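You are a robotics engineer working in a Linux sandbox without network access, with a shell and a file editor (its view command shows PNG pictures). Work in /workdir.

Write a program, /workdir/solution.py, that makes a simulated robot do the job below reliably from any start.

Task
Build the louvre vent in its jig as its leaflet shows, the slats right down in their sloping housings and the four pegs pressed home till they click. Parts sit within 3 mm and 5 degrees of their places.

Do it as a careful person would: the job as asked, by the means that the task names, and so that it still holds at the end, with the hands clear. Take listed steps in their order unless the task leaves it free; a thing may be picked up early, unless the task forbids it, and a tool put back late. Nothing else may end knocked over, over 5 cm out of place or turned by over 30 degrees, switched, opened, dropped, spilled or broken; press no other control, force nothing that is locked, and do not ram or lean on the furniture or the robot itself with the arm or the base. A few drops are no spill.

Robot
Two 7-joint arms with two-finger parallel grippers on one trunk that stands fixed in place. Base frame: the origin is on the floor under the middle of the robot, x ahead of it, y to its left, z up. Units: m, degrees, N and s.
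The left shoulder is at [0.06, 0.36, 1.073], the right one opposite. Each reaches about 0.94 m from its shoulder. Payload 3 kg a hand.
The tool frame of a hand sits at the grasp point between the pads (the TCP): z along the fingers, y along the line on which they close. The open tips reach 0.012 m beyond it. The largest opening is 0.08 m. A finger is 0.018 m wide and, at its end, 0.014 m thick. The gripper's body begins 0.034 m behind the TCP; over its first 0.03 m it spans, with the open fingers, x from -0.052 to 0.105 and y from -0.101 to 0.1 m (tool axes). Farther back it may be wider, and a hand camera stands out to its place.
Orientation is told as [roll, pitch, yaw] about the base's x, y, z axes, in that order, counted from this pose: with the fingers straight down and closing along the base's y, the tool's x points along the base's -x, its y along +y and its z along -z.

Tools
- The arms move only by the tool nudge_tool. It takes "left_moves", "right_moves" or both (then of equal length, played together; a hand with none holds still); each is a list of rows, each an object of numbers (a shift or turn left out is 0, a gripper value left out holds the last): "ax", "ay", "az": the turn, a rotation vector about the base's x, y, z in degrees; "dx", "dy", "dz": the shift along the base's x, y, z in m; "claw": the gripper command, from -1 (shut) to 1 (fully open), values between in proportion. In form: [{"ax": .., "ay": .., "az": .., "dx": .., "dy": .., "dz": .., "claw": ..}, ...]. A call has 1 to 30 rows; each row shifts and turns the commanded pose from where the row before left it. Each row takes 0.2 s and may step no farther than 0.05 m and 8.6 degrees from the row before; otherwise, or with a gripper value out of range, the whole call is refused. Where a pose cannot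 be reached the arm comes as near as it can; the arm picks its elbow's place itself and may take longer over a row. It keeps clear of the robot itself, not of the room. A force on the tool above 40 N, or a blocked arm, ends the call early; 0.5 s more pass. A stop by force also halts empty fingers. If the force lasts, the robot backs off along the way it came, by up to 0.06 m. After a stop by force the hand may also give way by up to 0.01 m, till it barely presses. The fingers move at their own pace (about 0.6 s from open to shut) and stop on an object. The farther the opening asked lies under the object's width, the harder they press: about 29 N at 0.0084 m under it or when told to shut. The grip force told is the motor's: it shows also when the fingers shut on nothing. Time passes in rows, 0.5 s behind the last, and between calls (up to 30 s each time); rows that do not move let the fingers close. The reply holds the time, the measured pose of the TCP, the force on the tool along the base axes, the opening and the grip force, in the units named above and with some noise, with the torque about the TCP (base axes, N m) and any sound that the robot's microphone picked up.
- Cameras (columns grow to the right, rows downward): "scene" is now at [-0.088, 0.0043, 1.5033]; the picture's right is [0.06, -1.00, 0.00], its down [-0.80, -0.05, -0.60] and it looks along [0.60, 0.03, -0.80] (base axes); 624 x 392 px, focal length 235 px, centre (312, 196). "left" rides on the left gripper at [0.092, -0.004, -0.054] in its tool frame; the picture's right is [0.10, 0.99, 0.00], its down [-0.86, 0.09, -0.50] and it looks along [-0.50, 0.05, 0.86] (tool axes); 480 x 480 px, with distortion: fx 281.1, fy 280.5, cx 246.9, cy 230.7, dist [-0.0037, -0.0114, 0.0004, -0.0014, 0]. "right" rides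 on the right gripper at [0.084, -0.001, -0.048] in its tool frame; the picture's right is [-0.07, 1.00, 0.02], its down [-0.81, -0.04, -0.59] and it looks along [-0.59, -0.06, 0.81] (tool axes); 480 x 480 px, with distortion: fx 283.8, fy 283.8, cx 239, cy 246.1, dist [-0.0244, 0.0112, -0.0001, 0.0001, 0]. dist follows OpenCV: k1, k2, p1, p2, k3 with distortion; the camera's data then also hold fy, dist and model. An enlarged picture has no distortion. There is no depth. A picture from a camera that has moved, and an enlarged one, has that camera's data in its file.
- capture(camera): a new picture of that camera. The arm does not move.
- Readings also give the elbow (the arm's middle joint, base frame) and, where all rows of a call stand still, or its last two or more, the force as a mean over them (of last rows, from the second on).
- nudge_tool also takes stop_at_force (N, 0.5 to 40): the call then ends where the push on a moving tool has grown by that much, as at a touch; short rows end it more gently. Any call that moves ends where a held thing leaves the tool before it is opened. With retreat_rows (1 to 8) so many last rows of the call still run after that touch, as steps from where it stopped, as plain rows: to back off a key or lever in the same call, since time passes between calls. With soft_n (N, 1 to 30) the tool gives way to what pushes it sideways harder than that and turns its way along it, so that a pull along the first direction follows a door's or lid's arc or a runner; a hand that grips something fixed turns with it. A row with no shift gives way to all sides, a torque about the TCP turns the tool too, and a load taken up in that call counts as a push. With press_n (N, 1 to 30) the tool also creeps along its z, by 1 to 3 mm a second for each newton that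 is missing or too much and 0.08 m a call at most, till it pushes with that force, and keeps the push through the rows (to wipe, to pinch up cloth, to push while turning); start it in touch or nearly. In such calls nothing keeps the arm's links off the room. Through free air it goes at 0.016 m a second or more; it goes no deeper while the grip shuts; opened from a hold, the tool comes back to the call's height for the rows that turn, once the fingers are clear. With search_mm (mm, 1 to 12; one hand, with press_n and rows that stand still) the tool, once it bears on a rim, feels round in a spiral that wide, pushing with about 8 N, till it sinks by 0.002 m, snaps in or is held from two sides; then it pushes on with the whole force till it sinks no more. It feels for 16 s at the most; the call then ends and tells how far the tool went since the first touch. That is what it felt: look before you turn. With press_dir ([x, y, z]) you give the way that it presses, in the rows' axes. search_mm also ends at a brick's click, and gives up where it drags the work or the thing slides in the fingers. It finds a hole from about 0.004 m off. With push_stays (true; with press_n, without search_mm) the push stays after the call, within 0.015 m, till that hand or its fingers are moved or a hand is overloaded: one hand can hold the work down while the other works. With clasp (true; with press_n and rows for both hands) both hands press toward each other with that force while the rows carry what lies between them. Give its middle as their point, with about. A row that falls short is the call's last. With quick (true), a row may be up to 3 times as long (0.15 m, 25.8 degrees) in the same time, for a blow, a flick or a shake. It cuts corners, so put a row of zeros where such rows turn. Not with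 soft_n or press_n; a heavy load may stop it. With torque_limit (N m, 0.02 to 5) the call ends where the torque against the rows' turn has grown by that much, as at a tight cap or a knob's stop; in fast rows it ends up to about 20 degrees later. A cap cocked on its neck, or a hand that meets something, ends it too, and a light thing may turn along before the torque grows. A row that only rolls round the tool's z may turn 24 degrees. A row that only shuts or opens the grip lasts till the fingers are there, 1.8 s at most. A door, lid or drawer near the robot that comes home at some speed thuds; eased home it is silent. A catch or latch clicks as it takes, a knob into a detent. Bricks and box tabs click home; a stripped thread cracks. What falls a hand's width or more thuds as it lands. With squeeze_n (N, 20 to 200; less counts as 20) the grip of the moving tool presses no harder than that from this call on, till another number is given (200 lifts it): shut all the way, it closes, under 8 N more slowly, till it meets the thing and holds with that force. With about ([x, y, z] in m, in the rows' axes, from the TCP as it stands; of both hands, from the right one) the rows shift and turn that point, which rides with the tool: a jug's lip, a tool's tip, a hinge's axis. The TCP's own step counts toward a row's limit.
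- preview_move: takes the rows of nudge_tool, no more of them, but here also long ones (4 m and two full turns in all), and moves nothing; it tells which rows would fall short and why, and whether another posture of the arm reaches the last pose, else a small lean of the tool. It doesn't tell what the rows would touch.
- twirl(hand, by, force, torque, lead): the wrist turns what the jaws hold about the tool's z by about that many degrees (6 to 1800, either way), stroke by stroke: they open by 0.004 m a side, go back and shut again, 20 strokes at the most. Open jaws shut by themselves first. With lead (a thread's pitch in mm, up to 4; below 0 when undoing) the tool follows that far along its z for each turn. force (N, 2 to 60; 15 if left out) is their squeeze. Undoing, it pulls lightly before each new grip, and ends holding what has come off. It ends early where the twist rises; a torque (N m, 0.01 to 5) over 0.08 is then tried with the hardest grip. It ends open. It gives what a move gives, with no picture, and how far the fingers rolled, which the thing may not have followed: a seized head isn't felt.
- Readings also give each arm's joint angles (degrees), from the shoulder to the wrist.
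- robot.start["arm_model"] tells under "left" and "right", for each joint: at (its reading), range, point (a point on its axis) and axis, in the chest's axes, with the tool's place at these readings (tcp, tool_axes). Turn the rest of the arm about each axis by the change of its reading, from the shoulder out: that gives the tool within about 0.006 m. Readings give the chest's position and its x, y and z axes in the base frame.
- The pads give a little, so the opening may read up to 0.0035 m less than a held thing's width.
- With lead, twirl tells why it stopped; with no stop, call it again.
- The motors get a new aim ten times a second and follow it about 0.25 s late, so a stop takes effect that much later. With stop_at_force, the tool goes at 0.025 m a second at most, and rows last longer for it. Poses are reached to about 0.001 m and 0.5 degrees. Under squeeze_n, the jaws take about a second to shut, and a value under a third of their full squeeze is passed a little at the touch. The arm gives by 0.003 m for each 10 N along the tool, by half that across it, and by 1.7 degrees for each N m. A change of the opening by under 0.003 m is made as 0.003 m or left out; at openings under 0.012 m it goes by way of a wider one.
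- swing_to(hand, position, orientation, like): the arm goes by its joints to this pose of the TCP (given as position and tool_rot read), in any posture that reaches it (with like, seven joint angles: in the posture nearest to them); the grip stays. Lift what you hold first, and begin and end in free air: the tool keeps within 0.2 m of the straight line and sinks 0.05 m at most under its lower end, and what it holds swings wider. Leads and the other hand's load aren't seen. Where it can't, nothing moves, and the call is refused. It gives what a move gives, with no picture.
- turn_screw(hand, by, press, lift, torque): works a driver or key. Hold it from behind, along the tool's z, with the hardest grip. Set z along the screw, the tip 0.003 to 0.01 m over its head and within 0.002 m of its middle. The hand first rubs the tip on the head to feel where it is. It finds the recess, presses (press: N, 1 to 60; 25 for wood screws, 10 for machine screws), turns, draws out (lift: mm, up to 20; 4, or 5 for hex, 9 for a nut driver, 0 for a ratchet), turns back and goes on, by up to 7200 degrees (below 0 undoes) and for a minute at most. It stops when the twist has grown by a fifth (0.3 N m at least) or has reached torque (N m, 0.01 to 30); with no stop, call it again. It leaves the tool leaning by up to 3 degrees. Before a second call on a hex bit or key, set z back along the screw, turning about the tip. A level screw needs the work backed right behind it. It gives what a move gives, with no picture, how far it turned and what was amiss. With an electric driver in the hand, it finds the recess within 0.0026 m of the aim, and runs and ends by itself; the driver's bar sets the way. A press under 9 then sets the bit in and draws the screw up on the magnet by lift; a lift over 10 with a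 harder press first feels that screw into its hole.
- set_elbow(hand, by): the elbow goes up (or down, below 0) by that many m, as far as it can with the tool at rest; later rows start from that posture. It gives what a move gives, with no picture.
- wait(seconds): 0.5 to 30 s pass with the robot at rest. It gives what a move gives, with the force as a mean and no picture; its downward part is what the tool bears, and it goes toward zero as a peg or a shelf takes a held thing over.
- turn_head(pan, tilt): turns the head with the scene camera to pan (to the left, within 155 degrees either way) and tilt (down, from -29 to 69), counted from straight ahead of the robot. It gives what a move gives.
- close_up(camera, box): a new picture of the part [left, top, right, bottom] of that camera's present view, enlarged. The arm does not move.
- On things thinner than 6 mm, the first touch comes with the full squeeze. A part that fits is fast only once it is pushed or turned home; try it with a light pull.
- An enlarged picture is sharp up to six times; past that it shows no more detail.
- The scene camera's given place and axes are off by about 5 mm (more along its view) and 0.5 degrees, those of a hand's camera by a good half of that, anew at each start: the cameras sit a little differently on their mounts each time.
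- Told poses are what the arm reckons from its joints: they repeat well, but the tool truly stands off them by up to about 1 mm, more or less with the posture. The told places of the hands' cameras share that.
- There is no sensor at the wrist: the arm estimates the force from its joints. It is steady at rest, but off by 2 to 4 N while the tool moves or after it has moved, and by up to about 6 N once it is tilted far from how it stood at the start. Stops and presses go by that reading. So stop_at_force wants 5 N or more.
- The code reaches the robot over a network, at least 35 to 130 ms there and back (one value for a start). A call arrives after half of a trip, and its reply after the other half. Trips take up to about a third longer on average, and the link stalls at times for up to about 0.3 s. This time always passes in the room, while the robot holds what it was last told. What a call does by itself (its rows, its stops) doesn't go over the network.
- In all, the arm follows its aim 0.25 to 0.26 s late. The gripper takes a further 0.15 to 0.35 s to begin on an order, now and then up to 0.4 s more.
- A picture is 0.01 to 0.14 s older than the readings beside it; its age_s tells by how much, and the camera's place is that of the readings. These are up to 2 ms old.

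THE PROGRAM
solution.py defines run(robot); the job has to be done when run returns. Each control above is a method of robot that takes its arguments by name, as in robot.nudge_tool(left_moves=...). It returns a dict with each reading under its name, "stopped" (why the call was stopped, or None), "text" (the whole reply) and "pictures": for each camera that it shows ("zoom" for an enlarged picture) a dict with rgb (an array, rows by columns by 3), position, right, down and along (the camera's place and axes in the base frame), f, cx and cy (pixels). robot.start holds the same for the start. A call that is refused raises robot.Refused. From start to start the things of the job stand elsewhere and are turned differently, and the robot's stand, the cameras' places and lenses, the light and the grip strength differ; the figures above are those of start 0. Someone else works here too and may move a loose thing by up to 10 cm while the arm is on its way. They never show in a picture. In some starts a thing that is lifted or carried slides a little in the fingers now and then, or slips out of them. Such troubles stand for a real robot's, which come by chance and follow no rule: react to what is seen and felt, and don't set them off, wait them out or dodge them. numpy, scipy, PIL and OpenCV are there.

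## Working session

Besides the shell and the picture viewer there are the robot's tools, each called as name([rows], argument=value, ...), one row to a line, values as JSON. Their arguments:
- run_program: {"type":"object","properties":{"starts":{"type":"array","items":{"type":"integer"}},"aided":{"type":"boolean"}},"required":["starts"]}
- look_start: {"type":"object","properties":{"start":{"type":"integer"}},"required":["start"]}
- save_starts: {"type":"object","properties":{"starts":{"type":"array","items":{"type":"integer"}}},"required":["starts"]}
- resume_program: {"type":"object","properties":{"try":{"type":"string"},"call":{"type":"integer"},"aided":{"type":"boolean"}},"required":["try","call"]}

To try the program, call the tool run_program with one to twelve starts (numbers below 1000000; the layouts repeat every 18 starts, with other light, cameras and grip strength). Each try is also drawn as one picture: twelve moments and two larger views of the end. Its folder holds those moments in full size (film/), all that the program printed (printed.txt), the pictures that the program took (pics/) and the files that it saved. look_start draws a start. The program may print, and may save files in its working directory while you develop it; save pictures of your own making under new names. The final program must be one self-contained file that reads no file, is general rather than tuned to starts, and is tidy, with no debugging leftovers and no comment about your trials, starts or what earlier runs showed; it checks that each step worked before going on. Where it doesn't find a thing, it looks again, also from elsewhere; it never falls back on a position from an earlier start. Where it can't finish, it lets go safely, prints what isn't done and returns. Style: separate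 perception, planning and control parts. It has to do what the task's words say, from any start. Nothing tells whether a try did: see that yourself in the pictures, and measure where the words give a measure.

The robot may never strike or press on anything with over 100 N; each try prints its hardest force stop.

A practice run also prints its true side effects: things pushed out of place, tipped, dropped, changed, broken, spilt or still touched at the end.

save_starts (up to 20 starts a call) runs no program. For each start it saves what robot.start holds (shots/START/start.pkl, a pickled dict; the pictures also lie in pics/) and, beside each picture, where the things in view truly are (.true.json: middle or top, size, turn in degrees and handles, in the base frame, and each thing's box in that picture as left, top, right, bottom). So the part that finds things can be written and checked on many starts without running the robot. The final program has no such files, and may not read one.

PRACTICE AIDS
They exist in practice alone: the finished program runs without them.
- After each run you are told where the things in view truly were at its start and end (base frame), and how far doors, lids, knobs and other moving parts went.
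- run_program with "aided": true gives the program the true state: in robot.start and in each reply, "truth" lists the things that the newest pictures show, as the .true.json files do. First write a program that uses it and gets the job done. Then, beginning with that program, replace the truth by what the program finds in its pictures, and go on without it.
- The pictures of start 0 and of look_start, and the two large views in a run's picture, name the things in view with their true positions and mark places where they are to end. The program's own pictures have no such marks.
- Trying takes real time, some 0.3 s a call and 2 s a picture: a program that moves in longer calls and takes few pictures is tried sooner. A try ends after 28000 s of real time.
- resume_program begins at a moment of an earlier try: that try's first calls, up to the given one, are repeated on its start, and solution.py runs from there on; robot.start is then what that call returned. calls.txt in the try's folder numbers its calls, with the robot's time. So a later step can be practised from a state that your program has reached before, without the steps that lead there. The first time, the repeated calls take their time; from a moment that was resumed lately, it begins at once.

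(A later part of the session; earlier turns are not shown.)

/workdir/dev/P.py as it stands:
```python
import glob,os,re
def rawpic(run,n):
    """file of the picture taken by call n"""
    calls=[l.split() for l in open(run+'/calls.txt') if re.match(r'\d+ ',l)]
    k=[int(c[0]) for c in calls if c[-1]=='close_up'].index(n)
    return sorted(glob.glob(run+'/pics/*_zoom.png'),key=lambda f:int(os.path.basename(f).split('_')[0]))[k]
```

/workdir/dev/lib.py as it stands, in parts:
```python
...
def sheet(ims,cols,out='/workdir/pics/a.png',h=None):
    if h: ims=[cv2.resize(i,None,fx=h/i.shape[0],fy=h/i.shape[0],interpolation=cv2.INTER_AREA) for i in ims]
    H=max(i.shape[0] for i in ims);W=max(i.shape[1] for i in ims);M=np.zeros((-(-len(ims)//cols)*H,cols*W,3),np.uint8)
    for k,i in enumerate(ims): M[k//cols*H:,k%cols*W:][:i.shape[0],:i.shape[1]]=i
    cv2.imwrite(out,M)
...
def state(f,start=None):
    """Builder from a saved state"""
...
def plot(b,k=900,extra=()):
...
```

```bash
cd /workdir && head -c 29000 dev/src/g_job.py
```

```text
# ======================================================================================================
# The job
# ======================================================================================================

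# How far a held part may have slid along and down the fingers (mm) and swivelled between them (degrees)
STEADY = 0.1, 0.1, 0.1
CARRIED = STEADY, (1, 3, 0.1), (12, 5, 8)
LEVELLED = (0.4, 0.5, 0.15), (3, 0.5, 0.15)
CAUGHT = STEADY, (0.3, 0.3, 16)


class Builder:
    """Works through the leaflet's steps, checking each part before it goes on to the next."""

    def __init__(self, robot):
        self.rig = Rig(robot)
        self.arms = self.rig.arms
        self.bench = self.planner = None
        self.move = self.held = None        # the move under way, and its part's pose in the tool frame

    # ---- finding the work

    def get_ready(self):
        rise = [{'dz': 0.02}] * 11
        self.rig.call('nudge_tool', left_moves=rise, right_moves=rise)
        self.bench = self.find_bench()
        self.planner = Planner(self.bench, self.arms)
        for arm in self.arms:
            arm.parking = arm.joints
        for arm in self.arms:
            arm.parking = self.planner.parking(arm)
            self.travel(arm, arm.parking)
        middle = self.bench.jig.pose[:3, 3]
        first, second = sorted(self.arms, key=lambda arm: np.linalg.norm(arm.kinematics.shoulder - middle))
        self.bench.set_jig(*self.calibrate(first, np.r_[doubt(15, 15, 20, 0.01, 2), 0.04]))
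        self.calibrate(second, np.r_[doubt(0.7, 0.7, 0.7, 0.01, 0.1), 0.001])
        self.survey()

    def find_bench(self):
        """Finds the jig with the head camera, roughly: the bench's height is left to the hands' cameras."""
        for height in (0.72, 0.68, 0.76):
            region = Boxes.spanning(((0.3, -0.55, height), (1.0, 0.55, height))).corners()
            found = []
            for pose in find_jig(self.rig.look(region, 450), height):
                view = self.rig.look(jig_shape(1.15).solid.moved(pose).corners(), 1000)
                found += [locate(view, jig_shape(scale), pose, doubt(6, 6, 0.1, 0.001, 2))
                          for scale in np.arange(0.9, 1.11, 0.015)]
                best = max(found, key=lambda seen: seen.score)
                if best.score > 0.6:
                    bench = Bench(best.pose, best.shape.unit / MM)
                    bench.find_leaflet(view)
                    return bench
        raise Setback('the jig is nowhere to be seen')

    def calibrate(self, arm, doubts):
        """Looks at the jig from several sides to learn how the hand's camera sits. Returns the jig's pose and scale."""
        jig, postures, views = self.bench.jig, [], []
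        for reach, around, pitches in ((0.19, 0, (0, 8)), (0.36, 90, (-25, -10, 20)), (0.18, 180, (0, 8, 20)),
                                       (0.36, 180, (35, 25)), (0.22, 270, (30, 20)), (0.27, 0, (-28, -20))):
            cost, joints = self.planner.viewpoint(arm, apply(jig.pose, (0, -0.02, 0.012)), reach,
                                                  range(around - 30, around + 31, 15), pitches)
            postures += [joints] if np.isfinite(cost) else []
        for joints in sorted(postures, key=lambda joints: joints[6]):
            with suppress(Setback):
                self.bring(arm, joints)
                views.append(arm.look(jig.solid.grown(0.015).corners()))
        if len(views) < 2:
            return jig.pose, self.bench.scale
        pose, scale, mount, score = calibrate(views, jig.pose, self.bench.scale, doubts, doubt(3, 3, 8, 0.35, 0.35))
        if score < 0.5:
            raise Setback(f"the {arm.side} hand's camera doesn't make out the jig")
        arm.mount = mount
        return pose, scale

    def survey(self, tipped=False):
        """Takes stock of the bench with the head camera."""
        for arm in self.arms:
            self.park(arm)
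        bench = self.bench
        area = Boxes.spanning(((-0.32, -0.24, 0), (0.42, 0.2, 0.05))).moved(bench.jig.pose)
        view = self.rig.look(area.corners(), 1250)
        if not bench.loose and not bench.placed():
            *_, mount, score = calibrate([view], bench.jig.pose, bench.scale, np.full(7, 1e-5), doubt(5, 5, 14, 0.5, 0.5))
            self.rig.head_mount, view.pose = mount, view.told @ mount
        bench.find_leaflet(view)
        bench.take_in(view, tipped=tipped)
        bench.map_clutter(view, anew=True)

    def look_over(self, target):
        """Takes stock of the bench round a point, from above, with the hand that gets there more easily."""
        options = [(*self.planner.viewpoint(arm, target, 0.25), arm) for arm in self.arms]
        cost, joints, arm = min(options, key=lambda option: option[0])
        if np.isfinite(cost):
            arm.open(WIDE)
            self.bring(arm, joints)
            view = arm.look()
            self.bench.take_in(view, arm.fingers(), tipped=True)
            self.bench.map_clutter(view, arm.fingers())

    def look_closer(self, seats):
        """Searches the bench with the hands' cameras, till no part for these seats is missing."""
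        for x, y in ((0.21, -0.12), (0.22, 0.01), (0.05, -0.15), (0, 0), (-0.18, -0.12), (-0.2, 0.05)):
            if any(self.bench.missing()[seat.shape] for seat in seats):
                self.look_over(apply(self.bench.jig.pose, (x, y, 0)))

    # ---- getting about

    def travel(self, arm, joints):
        load = arm.hand() + (self.move.thing.shape.solid.moved(self.held) if self.move and self.move.arm is arm else Boxes())
        for stop in self.planner.route(arm, joints, load):
            arm.swing(arm.joints, stop)

    def park(self, arm):
        if arm.at_work:
            self.travel(arm, arm.parking)
            arm.at_work = False

    def bring(self, arm, joints, way_out=Z):
        self.park(self.planner.other(arm))
        arm.at_work, arm.way_out = True, way_out
        self.travel(arm, joints)

    # ---- handling parts

    def come_over(self, move):
        """Looks at the part from just above it and, if need be, from elsewhere. Returns the tool pose to come down to."""
        arm, thing, bench = move.arm, move.thing, self.bench

        def found_from(joints):
            self.bring(arm, joints)
            arm.open(WIDE)
            seen = bench.check(arm.look(thing.solid.grown(0.025).corners()), thing, arm.fingers(), 6)
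            thing.pose = seen.pose if seen.score > 0.6 else thing.pose
            return seen.score > 0.6

        if not found_from(move.over_part):
            cost, elsewhere = self.planner.viewpoint(arm, thing.pose[:3, 3], 0.2, without=[thing])
            if not (np.isfinite(cost) and found_from(elsewhere)):
                bench.forget(thing)
                raise Setback(f'the {thing.shape.name} is not where it was seen')
            self.bring(arm, move.over_part)
        return thing.pose @ move.grip.approach.pose

    def come_down(self, move, goal):
        arm = move.arm
        arm.move(shift(Z * (HOVER - 0.01)) @ goal)
        arrived = arm.move(shift(Z * 0.022) @ goal, guard=7) and arm.move(goal, speed=0.02, guard=6)
        if not arrived and distance(arm.pose, goal) > 2.5 * MM:
            arm.misses.append(goal)
            raise Setback(f'the fingers met something on their way to the {move.thing.shape.name}')

    def sweep(self, move):
        """Pushes a part along the bench with the shut fingertips, and looks where it has come to lie."""
        goal = self.come_over(move)
        move.arm.shut()
        self.come_down(move, goal)
        if not move.arm.move_by((move.landing.pose - move.thing.pose)[:3, 3] * (1, 1, 0), speed=0.015, guard=8):
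            move.arm.misses.append(goal)
        move.arm.move_by(Z * HOVER)
        self.bench.loose.remove(move.thing)
        self.look_over(move.landing.pose[:3, 3])

    def take(self, move):
        """Grips a part and lifts it."""
        arm, thing, grip, bench = move.arm, move.thing, move.grip, self.bench
        goal = self.come_over(move)
        opening = self.planner.opening_for(arm, goal, grip.approach.width, Z, bench.obstacles([thing]))
        arm.open(opening)
        self.come_down(move, goal)
        arm.shut()
        if not arm.holds(grip):
            arm.open(opening)
            arm.misses.append(goal)
            raise Setback(f'the fingers did not get the {thing.shape.name}')
        self.move, self.held = move, grip.centred(inverse(arm.pose) @ thing.pose)
        bench.loose.remove(thing)
        if not arm.move_by(Z * HOVER, guard=32) or not arm.holds(grip):
            raise Setback(f'the {thing.shape.name} did not come up freely')

    def follow_part(self, slacks, lead=0.15):
        """Checks how the part sits in the fingers: (view, whether it was made out).

        Each slack allows it more play than the one before, and counts only if it then fits better by `lead`.
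        """
        arm, shape = self.move.arm, self.move.thing.shape
        view = arm.look(shape.solid.grown(0.045).moved(arm.pose @ self.held).corners() if shape.name == 'peg' else None)
        if not arm.holds(self.move.grip):
            raise Setback(f'the {shape.name} has left the fingers')
        pads, cover = arm.pose @ shift(Z * TIP / 3) @ turn(X, 90), arm.fingers() + self.bench.cover()
        guess, bar, made_out = arm.pose @ self.held, 0.4, False
        if shape.name == 'peg' and abs(unit(view.eye - guess[:3, 3]) @ guess[:3, 2]) > 0.9:
            return view, False
        for along, down, swivel in slacks:
            seen = locate(view, shape, guess, doubt(along, down, 0.2, 0.2, swivel), cover, pads, 1.2 * MM)
            LOGS.append(round(seen.score * 100))
            if seen.score > bar:
                self.held, made_out = inverse(arm.pose) @ seen.pose, True
                bar = seen.score + lead
            bar = max(bar, 0.6)
        return view, made_out

    def sight(self, slacks, lead=0.15):
        """Measures the held part and its seat. Returns how the seat has shifted for this arm."""
        arm, seat = self.move.arm, self.move.landing.seat
        view, made_out = self.follow_part(slacks, lead)
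        if not made_out and seat.shape.name != 'peg':
            raise Setback(f"the {seat.shape.name} can't be made out in the fingers")
        cover = arm.fingers() + seat.shape.solid.grown(MM).moved(arm.pose @ self.held)
        return self.bench.anchor(view, cover) @ self.bench.play_of(seat, view, cover)

    def tool_for(self, drift, travel, aside=(0, 0, 0)):
        """The tool pose that holds the part so far before the end of its way."""
        landing = self.move.landing
        return drift @ shift(landing.way * (travel - landing.rise) + aside) @ landing.pose @ inverse(self.held)

    def let_go(self):
        arm, thing, landing = self.move.arm, self.move.thing, self.move.landing
        thing.pose = shift(-landing.way * landing.rise) @ landing.pose
        width = max(self.move.grip.width, arm.gap + MM)
        arm.open(self.planner.opening_for(arm, arm.pose, width, landing.way, self.bench.obstacles()))
        self.move = self.held = None
        if landing.seat:
            landing.seat.thing = thing
        else:
            self.bench.loose.append(thing)
        if landing.exit is not None:
            arm.move_by(landing.exit, speed=0.025)
        arm.move_by(landing.way * (landing.hover - landing.rise))

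    def put_down(self):
        """Sets the held part on a free spot of the bench."""
        arm = self.move.arm
        self.bring(arm, self.move.over_landing)
        self.follow_part(CARRIED)
        arm.move(self.tool_for(np.eye(4), HOVER - 0.01), guard=7)
        if arm.move(self.tool_for(np.eye(4), 8 * MM), guard=7):
            arm.move(self.tool_for(np.eye(4), -1.5 * MM), speed=0.008, guard=5)
        self.let_go()

    def level(self, drift):
        """Rests the held slat on both stiles, next to its housings: that squares it in the fingers."""
        arm, landing = self.move.arm, self.move.landing
        depth, aside = landing.seat.depth, self.bench.jig.pose[:3, :3] @ landing.seat.open_side * -3.3 * MM
        arm.move(self.tool_for(drift, depth + 9 * MM, aside), guard=8)
        if arm.move(self.tool_for(drift, depth - 10 * MM, aside), speed=0.008, guard=10.01):
            raise Setback('the slat did not come to rest on the stiles')
        resting = self.tool_for(drift, depth, aside) @ self.held
        lengthwise = (inverse(resting) @ arm.pose @ self.held)[0, 3]
        self.held = self.move.grip.centred(inverse(arm.pose) @ resting @ shift(X * lengthwise))
        arm.move_by(landing.way * 7 * MM)

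    def lag(self, drift, travel):
        """How far the held part's worst corner is from where it should be, so far before the end of its way."""
        seat, wanted = self.move.landing.seat, self.tool_for(drift, travel) @ self.held
        return max(seat.misfit(seat.pose @ inverse(wanted) @ self.move.arm.pose @ self.held))

    def carry(self):
        """Brings the held part before its seat, by another way if it has slid far. Returns the seat's shift."""
        move = self.move
        self.bring(move.arm, move.over_landing, move.landing.way)
        drift = self.sight(CARRIED)
        slid = self.held @ move.grip.pose
        if distance(slid, np.eye(4)) > 8 * MM or angle(slid, np.eye(4)) > 7:
            onward = self.planner.move_on(move, self.held, move.landing.seat)
            if not onward:
                raise Setback(f'the {move.thing.shape.name} sits badly in the fingers')
            move.grip, move.landing, move.over_landing = onward.grip, onward.landing, onward.over_landing
            self.bring(move.arm, move.over_landing, move.landing.way)
            drift = self.sight(CARRIED)
        return drift

    def insert(self):
        """Brings the held part into its seat: it comes in a little toward the open side, then settles."""
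        drift = self.carry()
        arm, landing = self.move.arm, self.move.landing
        seat, axes = landing.seat, self.bench.jig.pose[:3, :3]
        aside, mouth = axes @ seat.open_side * 1.1 * MM, seat.depth + 4 * MM
        entered = max(seat.depth - 14 * MM, landing.rise)
        for dodge in ((0, 0), (0, 0), (1, 0), (-1, 0), (0, 1), (0, -1)):
            dodge = (axes @ seat.pose[:3, :2]) @ dodge * (2 * MM if seat.shape.name == 'peg' else MM)
            arm.move(self.tool_for(drift, mouth + 10 * MM, aside), guard=8)
            if seat.shape.name == 'slat':
                self.level(drift)
            arm.move(self.tool_for(drift, mouth, aside), guard=8)
            drift = self.sight(LEVELLED if seat.shape.name == 'slat' else CARRIED)
            arm.move(self.tool_for(drift, seat.depth + 2 * MM, aside + dodge), speed=0.012, guard=8)
            arm.move(self.tool_for(drift, seat.depth - 3 * MM, aside + dodge),
                     self.tool_for(drift, max(seat.depth - 6 * MM, entered), dodge / 2),
                     self.tool_for(drift, entered), speed=0.012, guard=8)
            drift = self.sight(CAUGHT, 0.08)
            if self.lag(drift, entered) < min(4 * MM, seat.depth - entered - 0.8 * MM):
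                arm.move(self.tool_for(drift, landing.rise), speed=0.015, guard=8)
                if seat.shape.name == 'slat':
                    self.follow_part(CAUGHT)
                if self.lag(drift, landing.rise) < max(4 * MM, (entered - landing.rise) / 2):
                    return self.let_go()
            arm.move_by(landing.way * ((self.tool_for(drift, mouth + 10 * MM) - arm.pose)[:3, 3] @ landing.way), guard=15)
        raise Setback(f'the {seat.name} does not go in')

    def inspect(self, arm, seat):
        """Looks at a part in its seat. Returns how far it stands out (None if it isn't made out) and the seat's shift."""
        bench, thing = self.bench, seat.thing
        arm.open(WIDE)
        view = arm.look(thing.solid.grown(0.045).corners())
        drift = bench.anchor(view, arm.fingers() + thing.solid, [thing])
        seen = bench.in_seat(seat, view, arm.fingers())
        if seen.score < bench.FAINT:
            return None, drift
        thing.pose = seen.pose
        return seat.misfit(inverse(bench.jig.pose) @ seen.pose)[0], drift

    def push(self, arm, seat, home, out):
        """Sets the shut fingertips on a part and pushes. Returns how far short of `home` they stopped."""
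        way, is_peg, clicks = arm.way_out, seat.shape.name == 'peg', self.rig.clicks
        top = way * (min(seat.depth, PRESS_HOVER - 6 * MM) if out is None else out)
        if is_peg and out:
            top = (seat.thing.pose - self.bench.jig.pose @ seat.pose)[:3] @ (0, 0, seat.shape.half[2], 1)
        arm.shut()
        if arm.move(shift(top + way * 5 * MM) @ home, guard=7):
            arm.move(shift(way * max(top @ way - 6 * MM, 0)) @ home, shift(-way * 2 * MM) @ home, speed=0.012, guard=6.01)
        for force in (18, 30, 30, 30) if is_peg else (12, 12, 18):
            arm.press(force, 1.6 if is_peg else 1.0)
            felt = (arm.pose - home)[:3, 3] @ way
            LOG('  pressed', felt * 1000, arm.reading('wrist_force'), self.rig.clicks - clicks) if is_peg else 0
            if self.rig.clicks > clicks or felt < (-3 if is_peg else 1) * MM:
                break
        if not arm.move(shift(way * PRESS_HOVER) @ home):
            raise Setback(f'the hand did not come away from the {seat.name}')
        return felt

    def press_home(self, seat):
        """Presses a part to the end of its seat, and checks by touch, sight and sound that it is there."""
        arm, home, before = self.planner.pressing(seat)
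        self.bring(arm, before, self.bench.jig.pose[:3, :3] @ seat.way)
        out, drift = self.inspect(arm, seat)
        clicks = self.rig.clicks
        felt = self.push(arm, seat, drift @ home, out)
        out, _ = self.inspect(arm, seat)
        clicked, seat.presses = self.rig.clicks > clicks, seat.presses + 1
        confirmed = (clicked or seat.shape.name != 'peg') if out is None else out < 3.5 * MM
        seat.done = confirmed and -3 * MM < felt < (2.5 if clicked else 1.5) * MM
        LOG(seat.name, 'felt', round(felt * 1000, 1), 'seen', out and round(out * 1000, 1))
        if seat.done:
            return
        if out is None or felt < -3 * MM:
            seat.thing = None
            raise Setback(f'the {seat.name} is not found in its seat')
        if seat.presses % 2 == 0 and min(felt, out) > 4 * MM and seat.shape.name != 'slat':
            self.bench.loose.append(seat.thing)
            seat.thing = None
        raise Setback(f'the {seat.name} still stands {max(felt, out) / MM:.1f} mm proud')

    # ---- the steps

    def choose(self, seats):
        """The next move. Failing one, it looks more closely, and at last allows the clutter less room."""
        bench, move = self.bench, self.planner.next_move(seats)
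        if not move:
            for thing in bench.parts_for(seats):
                self.look_over(thing.pose[:3, 3])
            self.look_closer(seats)
        for lower in (0, 6 * MM, 6 * MM) if not move else ():
            bench.clutter = bench.clutter.moved(shift(-Z * lower))
            if move := self.planner.next_move(seats):
                break
        if not move:
            for thing in bench.parts_for(seats):
                bench.forget(thing)
            raise Setback(f'there is no way to bring a part to the {seats[0].name}', weight=3)
        return move

    def advance(self, seats):
        """Does the next thing that brings one of these seats nearer to done."""
        begun = [seat for seat in seats if seat.thing]
        if begun:
            return self.press_home(begun[0])
        move = self.choose(seats)
        if not move.grip.width:
            return self.sweep(move)
        self.take(move)
        if move.landing.seat:
            return self.insert()
        self.put_down()
        if move.landing.exit is not None or (move.thing.shape.name == 'peg' and not move.grip.firm):
            self.bench.loose.remove(move.thing)
            self.look_over(move.landing.pose[:3, 3])

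    def free_hands(self):
        """Backs the hands out of the work and puts down what is still held: on a free spot, or where it came from."""
        for arm in self.arms:
            short = self.bench.jig.pose[2, 3] + 0.115 - arm.pose[2, 3]
            if arm.at_work and short > 0:
                arm.move_by(arm.way_out * short / arm.way_out[2], guard=15)
        move = self.move
        if move and move.arm.gap > 3 * MM:
            back = Move(0, move.arm, move.thing, move.grip, Landing(move.thing.pose, Z), move.over_part, move.over_part)
            move.grip.width = move.arm.gap + MM
            self.move = self.planner.move_on(move, self.held) or back
            self.put_down()
        self.move = self.held = None

    def take_stock(self, step, upset):
        """Makes sure of the parts for a step; after a setback, with the hands cleared and from the whole bench anew."""
        if upset:
            self.free_hands()
        if upset or step is self.bench.steps[-1]:
            self.survey(tipped=upset)
        self.look_closer(step)

    def work_through(self, step):
        patience, upset, known = 8.0 + 3 * len(step), False, False
        for arm in self.arms:
            arm.handicap = 0.0
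        while seats := [seat for seat in step if not seat.done]:
            patience -= 0.25
            if patience < 0:
                raise Setback(f'the {seats[0].name} could not be fitted')
            try:
                if not known:
                    self.take_stock(step, upset)
                known = True
                self.advance(seats)
            except Setback as setback:
                patience, upset, known = patience - setback.weight, True, False
                print(f'Setback: {setback}.')
                LOG('#%d SETBACK' % _S['n'], setback)

    def build(self):
        self.get_ready()
        for step in self.bench.steps:
            self.work_through(step)

    def wind_up(self):
        if self.planner:
            self.free_hands()
            for arm in self.arms:
                self.park(arm)


def run(robot):
    builder = Builder(robot)
    for stage in (builder.build, builder.wind_up):
        try:
            stage()
        except Setback as setback:
            print(f'Stopped: {setback}.')
    undone = [seat.name for seat in builder.bench.seats if not seat.done] if builder.bench else ['the whole vent']
    print(f"Not done: {', '.join(undone)}." if undone else 'The louvre vent is built.')
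```

```bash
cd /workdir && sed -n 278,342p dev/src/e_planning.py; echo ------; cat dev/lib.py; echo -----; cat dev/tail.py; echo ----; cat dev/RS; cat dev/build.sh; cat dev/ed.py; cat dev/D
```

```text
    def backed_off(self, arm, joints, vector):
        """The nearest posture with the tool shifted, or None."""
        costs, found = self.postures(arm, shift(vector) @ arm.kinematics.forward(joints)[0], joints)
        return found[0] if np.isfinite(costs[0]) and np.abs(found[0] - joints).max() < 45 else None

    def takings_with(self, grips, thing, obstacles, keep=50):
        """For each arm, the best of these grips with which it can take the part: (arm, grips, costs, postures)."""
        result = []
        for arm in self.arms:
            (costs,), (joints,) = self.grip_costs(arm, [g.approach for g in grips], [thing.pose], Z, obstacles)
            costs = costs + [g.cost for g in grips] + (0 if arm.at_work else 0.3) + arm.handicap
            chosen = [i for rank, i in enumerate(np.argsort(costs))
                      if np.isfinite(costs[i]) and (rank < keep or arm.can_guide(thing.shape, grips[i]))][:170]
            if chosen:
                result.append((arm, [grips[i] for i in chosen], costs[chosen], joints[chosen]))
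        return result

    def takings(self, thing, obstacles, most=2):
        """`takings_with` the plain grips or, where none of them is easy, with the awkward ones too."""
        for effort, enough in enumerate((3, 9, np.inf)[:most + 1]):
            result = self.takings_with(grips_for(thing, effort), thing, obstacles)
            if any(costs[0] < enough for _, _, costs, _ in result):
                break
        return result

    def best_move(self, thing, takings, landings, obstacles):
        """The cheapest move of a part to one of the landings, which all come in the same way; or None."""
        best, way = None, landings[0].way
        for arm, grips, take_costs, take_joints in takings:
            costs, joints = self.grip_costs(arm, grips, [landing.pose for landing in landings], way, obstacles)
            costs += take_costs + np.abs(joints - take_joints).max(2) / 400 + [[landing.cost] for landing in landings]
            if landings[0].seat:
                costs[:, [not arm.can_guide(thing.shape, grip) for grip in grips]] = np.inf
            for flat in np.argsort(costs, axis=None)[:8]:
                row, column = divmod(flat, len(grips))
                if costs[row, column] >= (best.cost if best else np.inf):
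                    break
                landing = landings[row]
                over_part = self.backed_off(arm, take_joints[column], Z * HOVER)
                over_landing = self.backed_off(arm, joints[row, column], way * (landing.hover - landing.rise))
                if over_part is not None and over_landing is not None:
                    best = Move(costs[row, column], arm, thing, grips[column], landing, over_part, over_landing)
        return best

    def free_spots(self, thing, obstacles):
        """Groups of poses in which the part can be put down, a group for each spot, roomy and near ones first."""
        shape, jig, groups = thing.shape, self.bench.jig.pose, []
        rest = max(shape.rests[-1:] + shape.odd_rests * thing.fallen, key=lambda rest: rest[2, :3] @ thing.pose[2, :3])
        spots = np.array(list(itertools.product(np.arange(-0.28, 0.27, 0.02), np.arange(-0.19, 0.08, 0.02))))
        if shape.name == 'peg':
            spots = spots[(spots[:, 0] > -0.25) & (spots[:, 1] > -0.18)]
        poses = jig @ planar(np.array([(x, y, k * np.pi / 4) for x, y in spots for k in range(8)])) @ rest
        gaps = shape.solid.gaps(poses, obstacles + thing.solid, 0.04)
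        room = (gaps * (gaps > 0.014) * self.bench.bears(shape, poses)).reshape(-1, 8) / 0.04
        away = np.linalg.norm(poses[::8, :3, 3] - thing.pose[:3, 3], axis=1)
        merit = np.where(room.any(1), room.max(1) + room.mean(1) - 2 * away, -np.inf)
        while len(groups) < 10 and np.isfinite(merit.max()):
            best = merit.argmax()
            groups.append(poses.reshape(-1, 8, 4, 4)[best, room[best] > 0])
            merit[np.linalg.norm(spots - spots[best], axis=1) < 0.05] = -np.inf
        return groups

    def move_to_right(self, thing, obstacles):
        """A move that gives a fallen bar a quarter turn: held by one end, it is set down over the bench's edge."""
------
import sys; sys.path.insert(0,"/workdir/dev")
import glob,json,time,pickle,sys
for _f in sorted(glob.glob('/workdir/dev/src/*.py')): exec(compile(open(_f).read(),_f,'exec'))
np.set_printoptions(precision=3,suppress=True,linewidth=170)
def pic(f):
    p=json.load(open(f[:-3]+'json'));p['rgb']=cv2.imread(f)[...,::-1].copy();return p
def draw(view,sights,im=None,col=(255,0,255)):
    im=np.clip(view.image,0,255).astype(np.uint8)[...,::-1].copy() if im is None else im
    for s in sights:
        if len(s.shown)==0: continue
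        for q in view.project(apply(s.pose,s.shape.points[s.shown])): cv2.circle(im,tuple((q*16).astype(int)),10,col,-1,cv2.LINE_AA,4)
        cv2.putText(im,'%s %.2f'%(s.shape.name[:4],s.score),tuple(view.project(s.pose[:3,3]).astype(int)),0,.4,(0,255,255),1)
    return im
def sheet(ims,cols,out='/workdir/pics/a.png',h=None):
    if h: ims=[cv2.resize(i,None,fx=h/i.shape[0],fy=h/i.shape[0],interpolation=cv2.INTER_AREA) for i in ims]
    H=max(i.shape[0] for i in ims);W=max(i.shape[1] for i in ims);M=np.zeros((-(-len(ims)//cols)*H,cols*W,3),np.uint8)
    for k,i in enumerate(ims): M[k//cols*H:,k%cols*W:][:i.shape[0],:i.shape[1]]=i
    cv2.imwrite(out,M)
from P import rawpic
class FakeRobot:
    class Refused(Exception): pass
def state(f,start=None):
    """Builder from a saved state"""
    import re
    s=pickle.load(open(f,'rb')); start=start or re.search(r'start(\d+)',f).group(1)
    r=FakeRobot(); r.start=pickle.load(open('/workdir/shots/%d/start.pkl'%(int(start)%18),'rb'))
    b=Builder(r); b.rig.readings.update(s['readings']); b.rig.head_mount=s['head']
    for a,(m,p,w,br) in zip(b.arms,s['arms']): a.mount,a.parking,a.at_work,a.bracket=m,p,w,br
    B=b.bench=Bench(s['jig'],s['scale']); sh={x.shape.name:x.shape for x in B.seats}
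    B.loose=[Thing(sh[n],p) for n,p in s['loose']]
    for x,p,d in zip(B.seats,s['placed'],s['done']):
        x.thing=None if p is None else Thing(x.shape,p); x.done=d
    for n,(h,p) in s['fix'].items(): B.fixtures[n]=Thing(block_shape(s['scale']) if n=='block' else leaflet_shape(h[0]/MM),p)
    B.clutter=Boxes(*s['clutter']); b.planner=Planner(B,b.arms); return b
def plot(b,k=900,extra=()):
    B=b.bench; im=np.full((int(.46*k),int(.8*k),3),255,np.uint8); H=inverse(B.jig.pose)
    def box(bx,col,fill=False):
        for c in bx.moved(H).corners():
            q=cv2.convexHull(((c[:,:2]*(1,-1)+(.33,.2))*k).astype(np.int32)); cv2.fillPoly(im,[q],col) if fill else cv2.polylines(im,[q],True,col)
    for i in range(len(B.clutter.poses)): g=int(225-B.clutter.halves[i,2]*4000); box(B.clutter[[i]],(g,g,g),True)
    for t in B.things(): box(t.solid,(0,0,255) if t in B.loose else (0,120,0))
    box(BENCH.moved(B.jig.pose),(0,0,0))
    for e in extra: box(e,(255,0,0))
    return im
def last(run): return sorted(glob.glob('/workdir/runs/%s/s*.pkl'%run),key=lambda f:int(f.split('/s')[-1][:-4]))[-1]
def show(f,only=None):
    b=state(f);B=b.bench;P=b.planner;H=inverse(B.jig.pose)
    if only is not None: B.loose=[t for t in B.loose if abs((H@t.pose)[0,3]-only)<.012]
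    t0=time.time();m=P.next_move(B.open_seats());print('%.1fs'%(time.time()-t0),m and (m.thing.shape.name,m.arm.side,float(round(m.cost,1)),float(round(m.grip.width*1000)),(H@m.thing.pose)[:2,3],(H@m.landing.pose)[:2,3]))
    return b,m
def first(run): return sorted(glob.glob('/workdir/runs/%s/s*.pkl'%run),key=lambda f:int(f.split('/s')[-1][:-4]))[0]
def newest(s): return [os.path.basename(d) for d in sorted(glob.glob('/workdir/runs/*_start*')) if int(d.split('start')[-1].split('_')[0])%18==s and glob.glob(d+'/s0*.pkl')][-1]
import os
def dry(f,verbose=False):
    """plans the whole job from a saved state, moving things by decree"""
    b=state(f);B=b.bench;P=b.planner;H=inverse(B.jig.pose);out=[];R=b.rig.readings
    def swing(arm,s,e): R[arm.side+'_joint angles']=e
    Arm.swing=swing
    old=P.route
    def route(*a):
        t=time.time();p=old(*a)
        if time.time()-t>2 or len(p)>2: out.append('<route %d %.0fs>'%(len(p),time.time()-t))
        return p
    P.route=route
    for a in b.arms: a.parking=P.parking(a);swing(a,0,a.parking);a.at_work=False
    out.append('park %.2f'%b.arms[0].kinematics.forward(b.arms[0].parking)[0][0,1,3])
    try:
      for k in range(40):
        seats=B.open_seats()
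        if not seats or not B.parts_for(seats): break
        m=P.next_move(seats)
        if not m: out.append('NO WAY %s'%[((H@t.pose)[:2,3]*1000).round().tolist() for t in B.parts_for(seats)]);break
        a=m.arm;out.append('%s%s%s%.0f'%(a.side[0].upper(),m.thing.shape.name.split()[-1][:2],'' if m.landing.seat else '>' if m.grip.width else '~',m.cost))
        if verbose: print(out[-1],(H@m.thing.pose)[:2,3],(H@m.landing.pose)[:2,3],m.grip.pose[:3,3],m.landing.rise)
        R[a.side+'_finger_gap']=.08;b.bring(a,m.over_part)
        if m.grip.width:
            R[a.side+'_finger_gap']=m.grip.width;B.loose.remove(m.thing);b.move,b.held=m,inverse(m.grip.pose);b.bring(a,m.over_landing);b.move=None
            if not m.landing.seat: B.loose.append(m.thing)
        m.thing.pose=m.landing.pose
        s=m.landing.seat
        if s:
            m.thing.pose=B.jig.pose@s.pose;s.thing=m.thing;a,_,j=P.pressing(s);b.bring(a,j);s.done=True
      for a in b.arms: b.park(a)
    except Setback as e: out.append('SETBACK %s'%e)
    print(' '.join(out),'| left',sum(not s.done for s in B.seats),flush=True);return b
def zoomplot(b,k=2000,extra=(),x=(.13,.43),y=(-.2,.1)):
    im=plot(b,k,extra); return im[int((.2-y[1])*k):int((.2-y[0])*k),int((.33+x[0])*k):int((.33+x[1])*k)]
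def V(run,n): return cv2.imread('/workdir/runs/%s/v%03d.jpg'%(run,n))
def S(run,n): return '/workdir/runs/%s/s%03d.pkl'%(run,n)
def hview(run,n,b=None):
    """hand view taken at (my) call n, with the mount of the arm at work"""
    import re
    b=b or state(last(run));d='/workdir/runs/'+run
    k=n-(sum(int(m)<n for m in re.findall(r'#(\d+) \w+ was refused',open(d+'/log.txt').read())) if run<'030' else 0)
    p=pic(rawpic(d,k));t=[json.loads(l) for l in open(d+'/truth.jsonl')];t=[x for m,x in t if m<=n][-1][-1]
    i=int(np.argmin([np.linalg.norm(np.array(q)[:3,3]-p['position']) for q in t['poses']]));a=b.arms[i]
    v=View(p,a.mount);v.hand=a.hand(t['gaps'][i])[5:-1].grown(MM).moved(np.array(t['poses'][i]));return v
-----


# ---- development logging
import time as _time
_log = open('log.txt', 'w')
def LOG(*a):
    print(*[np.round(x, 2).tolist() if isinstance(x, (np.ndarray, float)) else x for x in a], file=_log, flush=True)
LOGS = []
def _tw(p):
    return np.r_[p[:3, 3] * 1000, Rotation.from_matrix(p[:3, :3]).as_rotvec(degrees=True)].round(1)
_S = dict(n=0, view=None, sights=[], b=None)
def _flush():
    v = _S['view']
    if v is None: return
    im = np.clip(v.image, 0, 255).astype(np.uint8)[..., ::-1].copy()
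    for k, (name, q, sc) in enumerate(_S['sights']):
        for p in q: cv2.circle(im, tuple((p * 16).astype(int)), 10, [(255, 0, 255), (255, 255, 0), (0, 255, 0), (0, 0, 255)][k % 4], -1, cv2.LINE_AA, 4)
    if im.shape[0] == 480: im = im[::-1, ::-1].copy()
    cv2.putText(im, ' '.join('%s%d' % (n[:3], s * 100) for n, _, s in _S['sights']), (3, im.shape[0] - 6), 0, .45, (0, 255, 255), 1)
    cv2.imwrite('v%03d.jpg' % v.n, im); _S['view'] = None
def _wrap(owner, name):
    def deco(f):
        old = getattr(owner, name) if owner else globals()[name]
        new = lambda *a, **k: f(old, *a, **k)
        setattr(owner, name, new) if owner else globals().__setitem__(name, new)
    return deco
@_wrap(View, '__init__')
def _(old, self, *a, **k):
    old(self, *a, **k); self.n = _S['n']
@_wrap(None, 'locate')
def _(old, view, shape, *a, **k):
    s = old(view, shape, *a, **k)
    if _S['view'] is not view: _flush(); _S['view'] = view; _S['sights'] = []
    if len(s.shown):
        q = view.project(apply(s.pose, shape.points[s.shown])); L = _S['sights']
        same = [x for x in L if np.linalg.norm(x[1].mean(0) - q.mean(0)) < (25 if view.size[0] > 480 else 90) and (x[0] == shape.name or view.size[0] > 480)]
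        if all(x[2] < s.score for x in same) and (s.score > .66 or len(L) < 4):
            _S['sights'] = [x for x in L if not any(x is y for y in same)] + [(shape.name, q, s.score)]
    _S['last'] = s
    return s
@_wrap(Rig, 'call')
def _(old, self, control, **k):
    _S['n'] += 1
    try: r = old(self, control, **k)
    except Setback as e: LOG('   #%d' % _S['n'], str(e)); _S['n'] -= 1; raise
    extra = [l for l in r['text'].split('\n') if l and l.split(':')[0] not in r and control != 'close_up' and 'head pan' not in l]
    if (r['stopped'] and k.get('stop_at_force') not in (6.01, 10.01)) or extra: LOG('   #%d' % _S['n'], control, str(r['stopped']).replace('the force on the tool', 'F')[11:70] if r['stopped'] else '', [e[:90] for e in extra if not e.startswith('stopped')])
    if any(w in r['text'] for w in ('heard',)): LOG('   #%d' % _S['n'], [l[:70] for l in r['text'].split('\n') if any(w in l for w in ('heard',))])
    if r.get('truth'):
        import json
        open('truth.jsonl', 'a').write(json.dumps([_S['n'], r['truth'] + [dict(name='TOOL', poses=[a.pose for a in self.arms], gaps=[a.gap for a in self.arms], joints=[a.joints for a in self.arms])]], default=lambda o: o.tolist()) + '\n')
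    if _S['b'] and control in ('swing_to', 'nudge_tool'):
        a = self.arms[0]; _, c, rad = a.kinematics.forward(a.joints); g = (BENCH_BACK[1:2].moved(_S['b'].jig.pose).distance_to(c) - rad).min()
        if g < .008 and g < _S.get('g', 1) - .002: LOG('   #%d POST' % _S['n'], control, round(g * 1000), 'from', round(_S.get('g', 1) * 1000))
        _S['g'] = g
    if r['stopped'] and ('limit' in r['stopped'] or 'blocked' in r['stopped']): LOG('   #%d HARD' % _S['n'], r['stopped'][:200])
    if control == 'swing_to':
        d = np.abs(np.array(r[k['hand'] + '_joint angles']) - k['like']).max()
        if d > 6: LOG('   #%d swing off' % _S['n'], np.array(k['like']).round(), np.array(r[k['hand'] + '_joint angles']).round())
    return r
@_wrap(None, 'calibrate')
def _(old, views, *a):
    r = old(views, *a); LOG('calibrate', len(views), _tw(r[0]), round(r[1], 4), 'mount', _tw(r[2]), r[3]); return r
@_wrap(Bench, 'take_in')
def _(old, self, view, *a, **k):
    t = _time.time(); old(self, view, *a, **k); _S['b'] = self
    LOG('#%d take_in %.0fs missing' % (_S['n'], _time.time() - t), {s.name: n for s, n in self.missing().items()})
@_wrap(Planner, 'next_move')
def _(old, self, seats):
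    import pickle
    b = self.bench
    pickle.dump(dict(jig=b.jig.pose, scale=b.scale, loose=[(t.shape.name, t.pose) for t in b.loose], placed=[s.thing and s.thing.pose for s in b.seats], done=[s.done for s in b.seats],
                     fix={n: (t.shape.half, t.pose) for n, t in b.fixtures.items()}, clutter=(b.clutter.poses, b.clutter.halves), head=self.arms[0].rig.head_mount, relief=b.relief,
                     start={k: {c: {x: y for x, y in p.items() if x != 'rgb'} for c, p in v.items()} if k == 'pictures' else v for k, v in self.arms[0].rig.robot.start.items()},
                     arms=[(a.mount, a.parking, a.at_work, a.bracket) for a in self.arms], readings={k: v for k, v in self.arms[0].rig.readings.items() if k != 'pictures'}), open('s%03d.pkl' % _S['n'], 'wb'))
    t = _time.time(); m = old(self, seats)
    if m: LOG('#%d PLAN %.0fs' % (_S['n'], _time.time() - t), m.arm.side, m.thing.shape.name, (inverse(b.jig.pose) @ m.thing.pose)[:2, 3], '->', m.landing.seat.name if m.landing.seat else (inverse(b.jig.pose) @ m.landing.pose)[:2, 3],
              'cost', float(m.cost), 'grip', (m.grip.pose[:3, 3] * 1000).round(), 'w%d s%d' % (m.grip.width * 1000, angle(m.grip.pose, m.grip.approach.pose)), 'tilts', [round(float(np.degrees(np.arccos(-(p @ m.grip.pose)[2, 2] * .99999)))) for p in (m.thing.pose, m.landing.pose)], 'rise', round(m.landing.rise * 1000))
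    return m
@_wrap(Builder, 'take')
def _(old, self, m):
    p = m.thing.pose
    try: old(self, m)
    finally: LOG(' #%d take' % _S['n'], float(_S['last'].score), _tw(inverse(p) @ m.thing.pose), 'gap', m.arm.gap * 1000)
@_wrap(Builder, 'sight')
def _(old, self, *a, **k):
    LOGS.clear(); h = self.held; d = old(self, *a, **k); m = self.move; ref = m.landing.pose
    LOG(' #%d sight' % _S['n'], LOGS, [round(s[2] * 100) for s in _S['sights'] if s[0] == 'assembly'], *(['slid', _tw(self.held @ inverse(h))] if np.abs(_tw(self.held @ inverse(h))).max() > .45 else []), 'drift', ((d @ ref - ref)[:3, 3] * 1000).round(1), 'at', _tw(inverse(d @ ref) @ m.arm.pose @ self.held), 'F', m.arm.reading('wrist_force').round())
    return d
@_wrap(Builder, 'level')
def _(old, self, d):
    h = self.held; old(self, d); LOG(' #%d level slid' % _S['n'], _tw(self.held @ inverse(h)), 'gap', self.move.arm.gap * 1000)
@_wrap(Builder, 'inspect')
def _(old, self, arm, seat):
    try: r = old(self, arm, seat)
    except Setback: LOG(' #%d inspect failed' % _S['n'], [round(s[2] * 100) for s in _S['sights']]); raise
    LOG(' #%d inspect' % _S['n'], seat.name, [round(s[2] * 100) for s in _S['sights']], 'out', r[0] and r[0] * 1000, _tw(inverse(self.bench.jig.pose @ seat.pose) @ seat.thing.pose)); return r
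@_wrap(None, 'run')
def _(old, robot):
    t = _time.time()
    try: old(robot)
    finally: _flush(); LOG('end %.0fs real' % (_time.time() - t))
----
#!/usr/bin/env python3
# RS run n [test.py] : builds solution.py for resume_program at call n (state sNNN.pkl); test.py may define test(b)
import sys,re,pickle,base64,zlib,subprocess,numpy as np
run,n=sys.argv[1],int(sys.argv[2])
st=pickle.load(open('/workdir/shots/%d/start.pkl'%(int(re.search(r'start(\d+)',run).group(1))%18),'rb'))
st={k:st[k] for k in st if k!='truth'}
for p in st['pictures'].values(): p['rgb']=np.zeros_like(p['rgb'])
s=pickle.load(open('/workdir/runs/%s/s%03d.pkl'%(run,n),'rb'))
if 'start' in s:
    st={**s['start'],'pictures':{k:{**p,'rgb':st['pictures'][k]['rgb']} for k,p in s['start']['pictures'].items()}}
blob=base64.b64encode(zlib.compress(pickle.dumps((st,s))))
open('/tmp/rs.py','w').write('''
def test(b):
    for step in b.bench.steps: b.work_through(step)
def run(robot):
    import pickle,base64,zlib
    st,s=pickle.loads(zlib.decompress(base64.b64decode(%r)))
    class Proxy:
        start=st
        def __getattr__(self,k): return getattr(robot,k)
    b=Builder(Proxy()); b.rig.readings.update(s['readings']); b.rig.readings.update(robot.start); b.rig.head_mount=s['head']
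    for a,(m,p,w,br) in zip(b.arms,s['arms']): a.mount,a.parking,a.at_work,a.bracket=m,p,w,br
    B=b.bench=Bench(s['jig'],s['scale']); sh={x.shape.name:x.shape for x in B.seats}
    B.loose=[Thing(sh[n],p) for n,p in s['loose']]
    for x,p,d in zip(B.seats,s['placed'],s['done']):
        x.thing=None if p is None else Thing(x.shape,p); x.done=d
    for n,(h,p) in s['fix'].items(): B.fixtures[n]=Thing(leaflet_shape(h[0]/MM) if n=='leaflet' else globals()[n+'_shape'](s['scale']),p)
    B.clutter=Boxes(*s['clutter']); B.relief=s.get('relief',np.nan); b.planner=Planner(B,b.arms); _S['n']=%d; _S['b']=B
    try: test(b)
    except Setback as e: print('Stopped',e)
    finally: _flush()
    print('left',sum(not x.done for x in B.seats))
'''%(blob,n)+(open(sys.argv[3]).read() if len(sys.argv)>3 else ''))
subprocess.run(['/workdir/dev/build.sh','/tmp/rs.py'])
import os
print('call',n-sum(int(m)<n for m in re.findall(r'#(\d+) \w+ was refused',open('/workdir/runs/%s/log.txt'%run).read())) if run<'030' else n)
#!/bin/bash
# build.sh [final] : concatenates the sources; without "final" the logging tail is added
cd /workdir/dev; cat src/*.py > ../solution.py
[ "$1" = final ] || cat tail.py $@ >> ../solution.py
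python3 -m py_compile ../solution.py && wc -l ../solution.py
import glob
def rep(old,new,n=1):
    hits=[(f,open(f).read()) for f in sorted(glob.glob('/workdir/dev/src/*.py'))+['/workdir/dev/tail.py']]
    c=sum(s.count(old) for f,s in hits)
    assert c==n, (c,old[:80])
    for f,s in hits:
        if old in s: open(f,'w').write(s.replace(old,new))
def between(a,b,new):
    """replace from the start of a up to the start of b"""
    for f in sorted(glob.glob('/workdir/dev/src/*.py'))+['/workdir/dev/tail.py']:
        s=open(f).read()
        if a in s:
            assert s.count(a)==1,a
            i=s.index(a); j=s.index(b,i+1) if b else len(s)
            open(f,'w').write(s[:i]+new+s[j:]); return
    raise KeyError(a)
#!/bin/bash
# D layouts.. : dry runs (planner only), two at a time
printf '%s\n' "$@" | OMP_NUM_THREADS=1 OPENBLAS_NUM_THREADS=1 xargs -P2 -I{} bash -c 'echo "t=time.time();import io,contextlib
o=io.StringIO()
with contextlib.redirect_stdout(o): dry(first(newest({})))
print({},\"%ds\"%(time.time()-t),o.getvalue().strip())" | /workdir/dev/R'
```

```bash
cd /workdir; ls runs | tail -30; nproc; free -g
```

```text
024_start0
024_start1
024_start5
024_start7
024_start8
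024_start9
025_start0
025_start1
025_start11
025_start2
025_start5
025_start7
025_start9
026_start3
027_start3
028_start3
029_start10
029_start11
029_start12
029_start14
029_start5
029_start7
030_start7
031_start7
032_start7
033_start7
034_start7
035_start7
036_start7
037_start12
2
               total        used        free      shared  buff/cache   available
Mem:               3           0           3           0           0           3
Swap:              0           0           0
```

```bash
cd /workdir && ls runs/029_start7 | head -20; ls runs/029_start7/*.pkl | tr '\n' ' '; cat > /tmp/a.py <<'E'
ims=[]
for r,n in (('029_start7',644),('029_start5',658),('029_start12',278)):
    b=state(S(r,n)); ims.append(plot(b,750))
ims.append(cv2.resize(cv2.imread(sorted(glob.glob('/workdir/runs/029_start7/film/*'))[-1]),(600,345)))
sheet(ims,2)
E
dev/R < /tmp/a.py
```

```text
calls.txt
film
film.png
log.txt
pics
printed.txt
s049.pkl
s084.pkl
s120.pkl
s161.pkl
s203.pkl
s268.pkl
s289.pkl
s343.pkl
s360.pkl
s395.pkl
s418.pkl
s463.pkl
s481.pkl
s522.pkl
runs/029_start7/s049.pkl runs/029_start7/s084.pkl runs/029_start7/s120.pkl runs/029_start7/s161.pkl runs/029_start7/s203.pkl runs/029_start7/s268.pkl runs/029_start7/s289.pkl runs/029_start7/s343.pkl runs/029_start7/s360.pkl runs/029_start7/s395.pkl runs/029_start7/s418.pkl runs/029_start7/s463.pkl runs/029_start7/s481.pkl runs/029_start7/s522.pkl runs/029_start7/s546.pkl runs/029_start7/s584.pkl runs/029_start7/s605.pkl runs/029_start7/s641.pkl runs/029_start7/s644.pkl runs/029_start7/s651.pkl runs/029_start7/s654.pkl runs/029_start7/s661.pkl runs/029_start7/s678.pkl runs/029_start7/s695.pkl runs/029_start7/s741.pkl runs/029_start7/s759.pkl runs/029_start7/s777.pkl runs/029_start7/s794.pkl runs/029_start7/s839.pkl runs/029_start7/s867.pkl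 runs/029_start7/s874.pkl 
```

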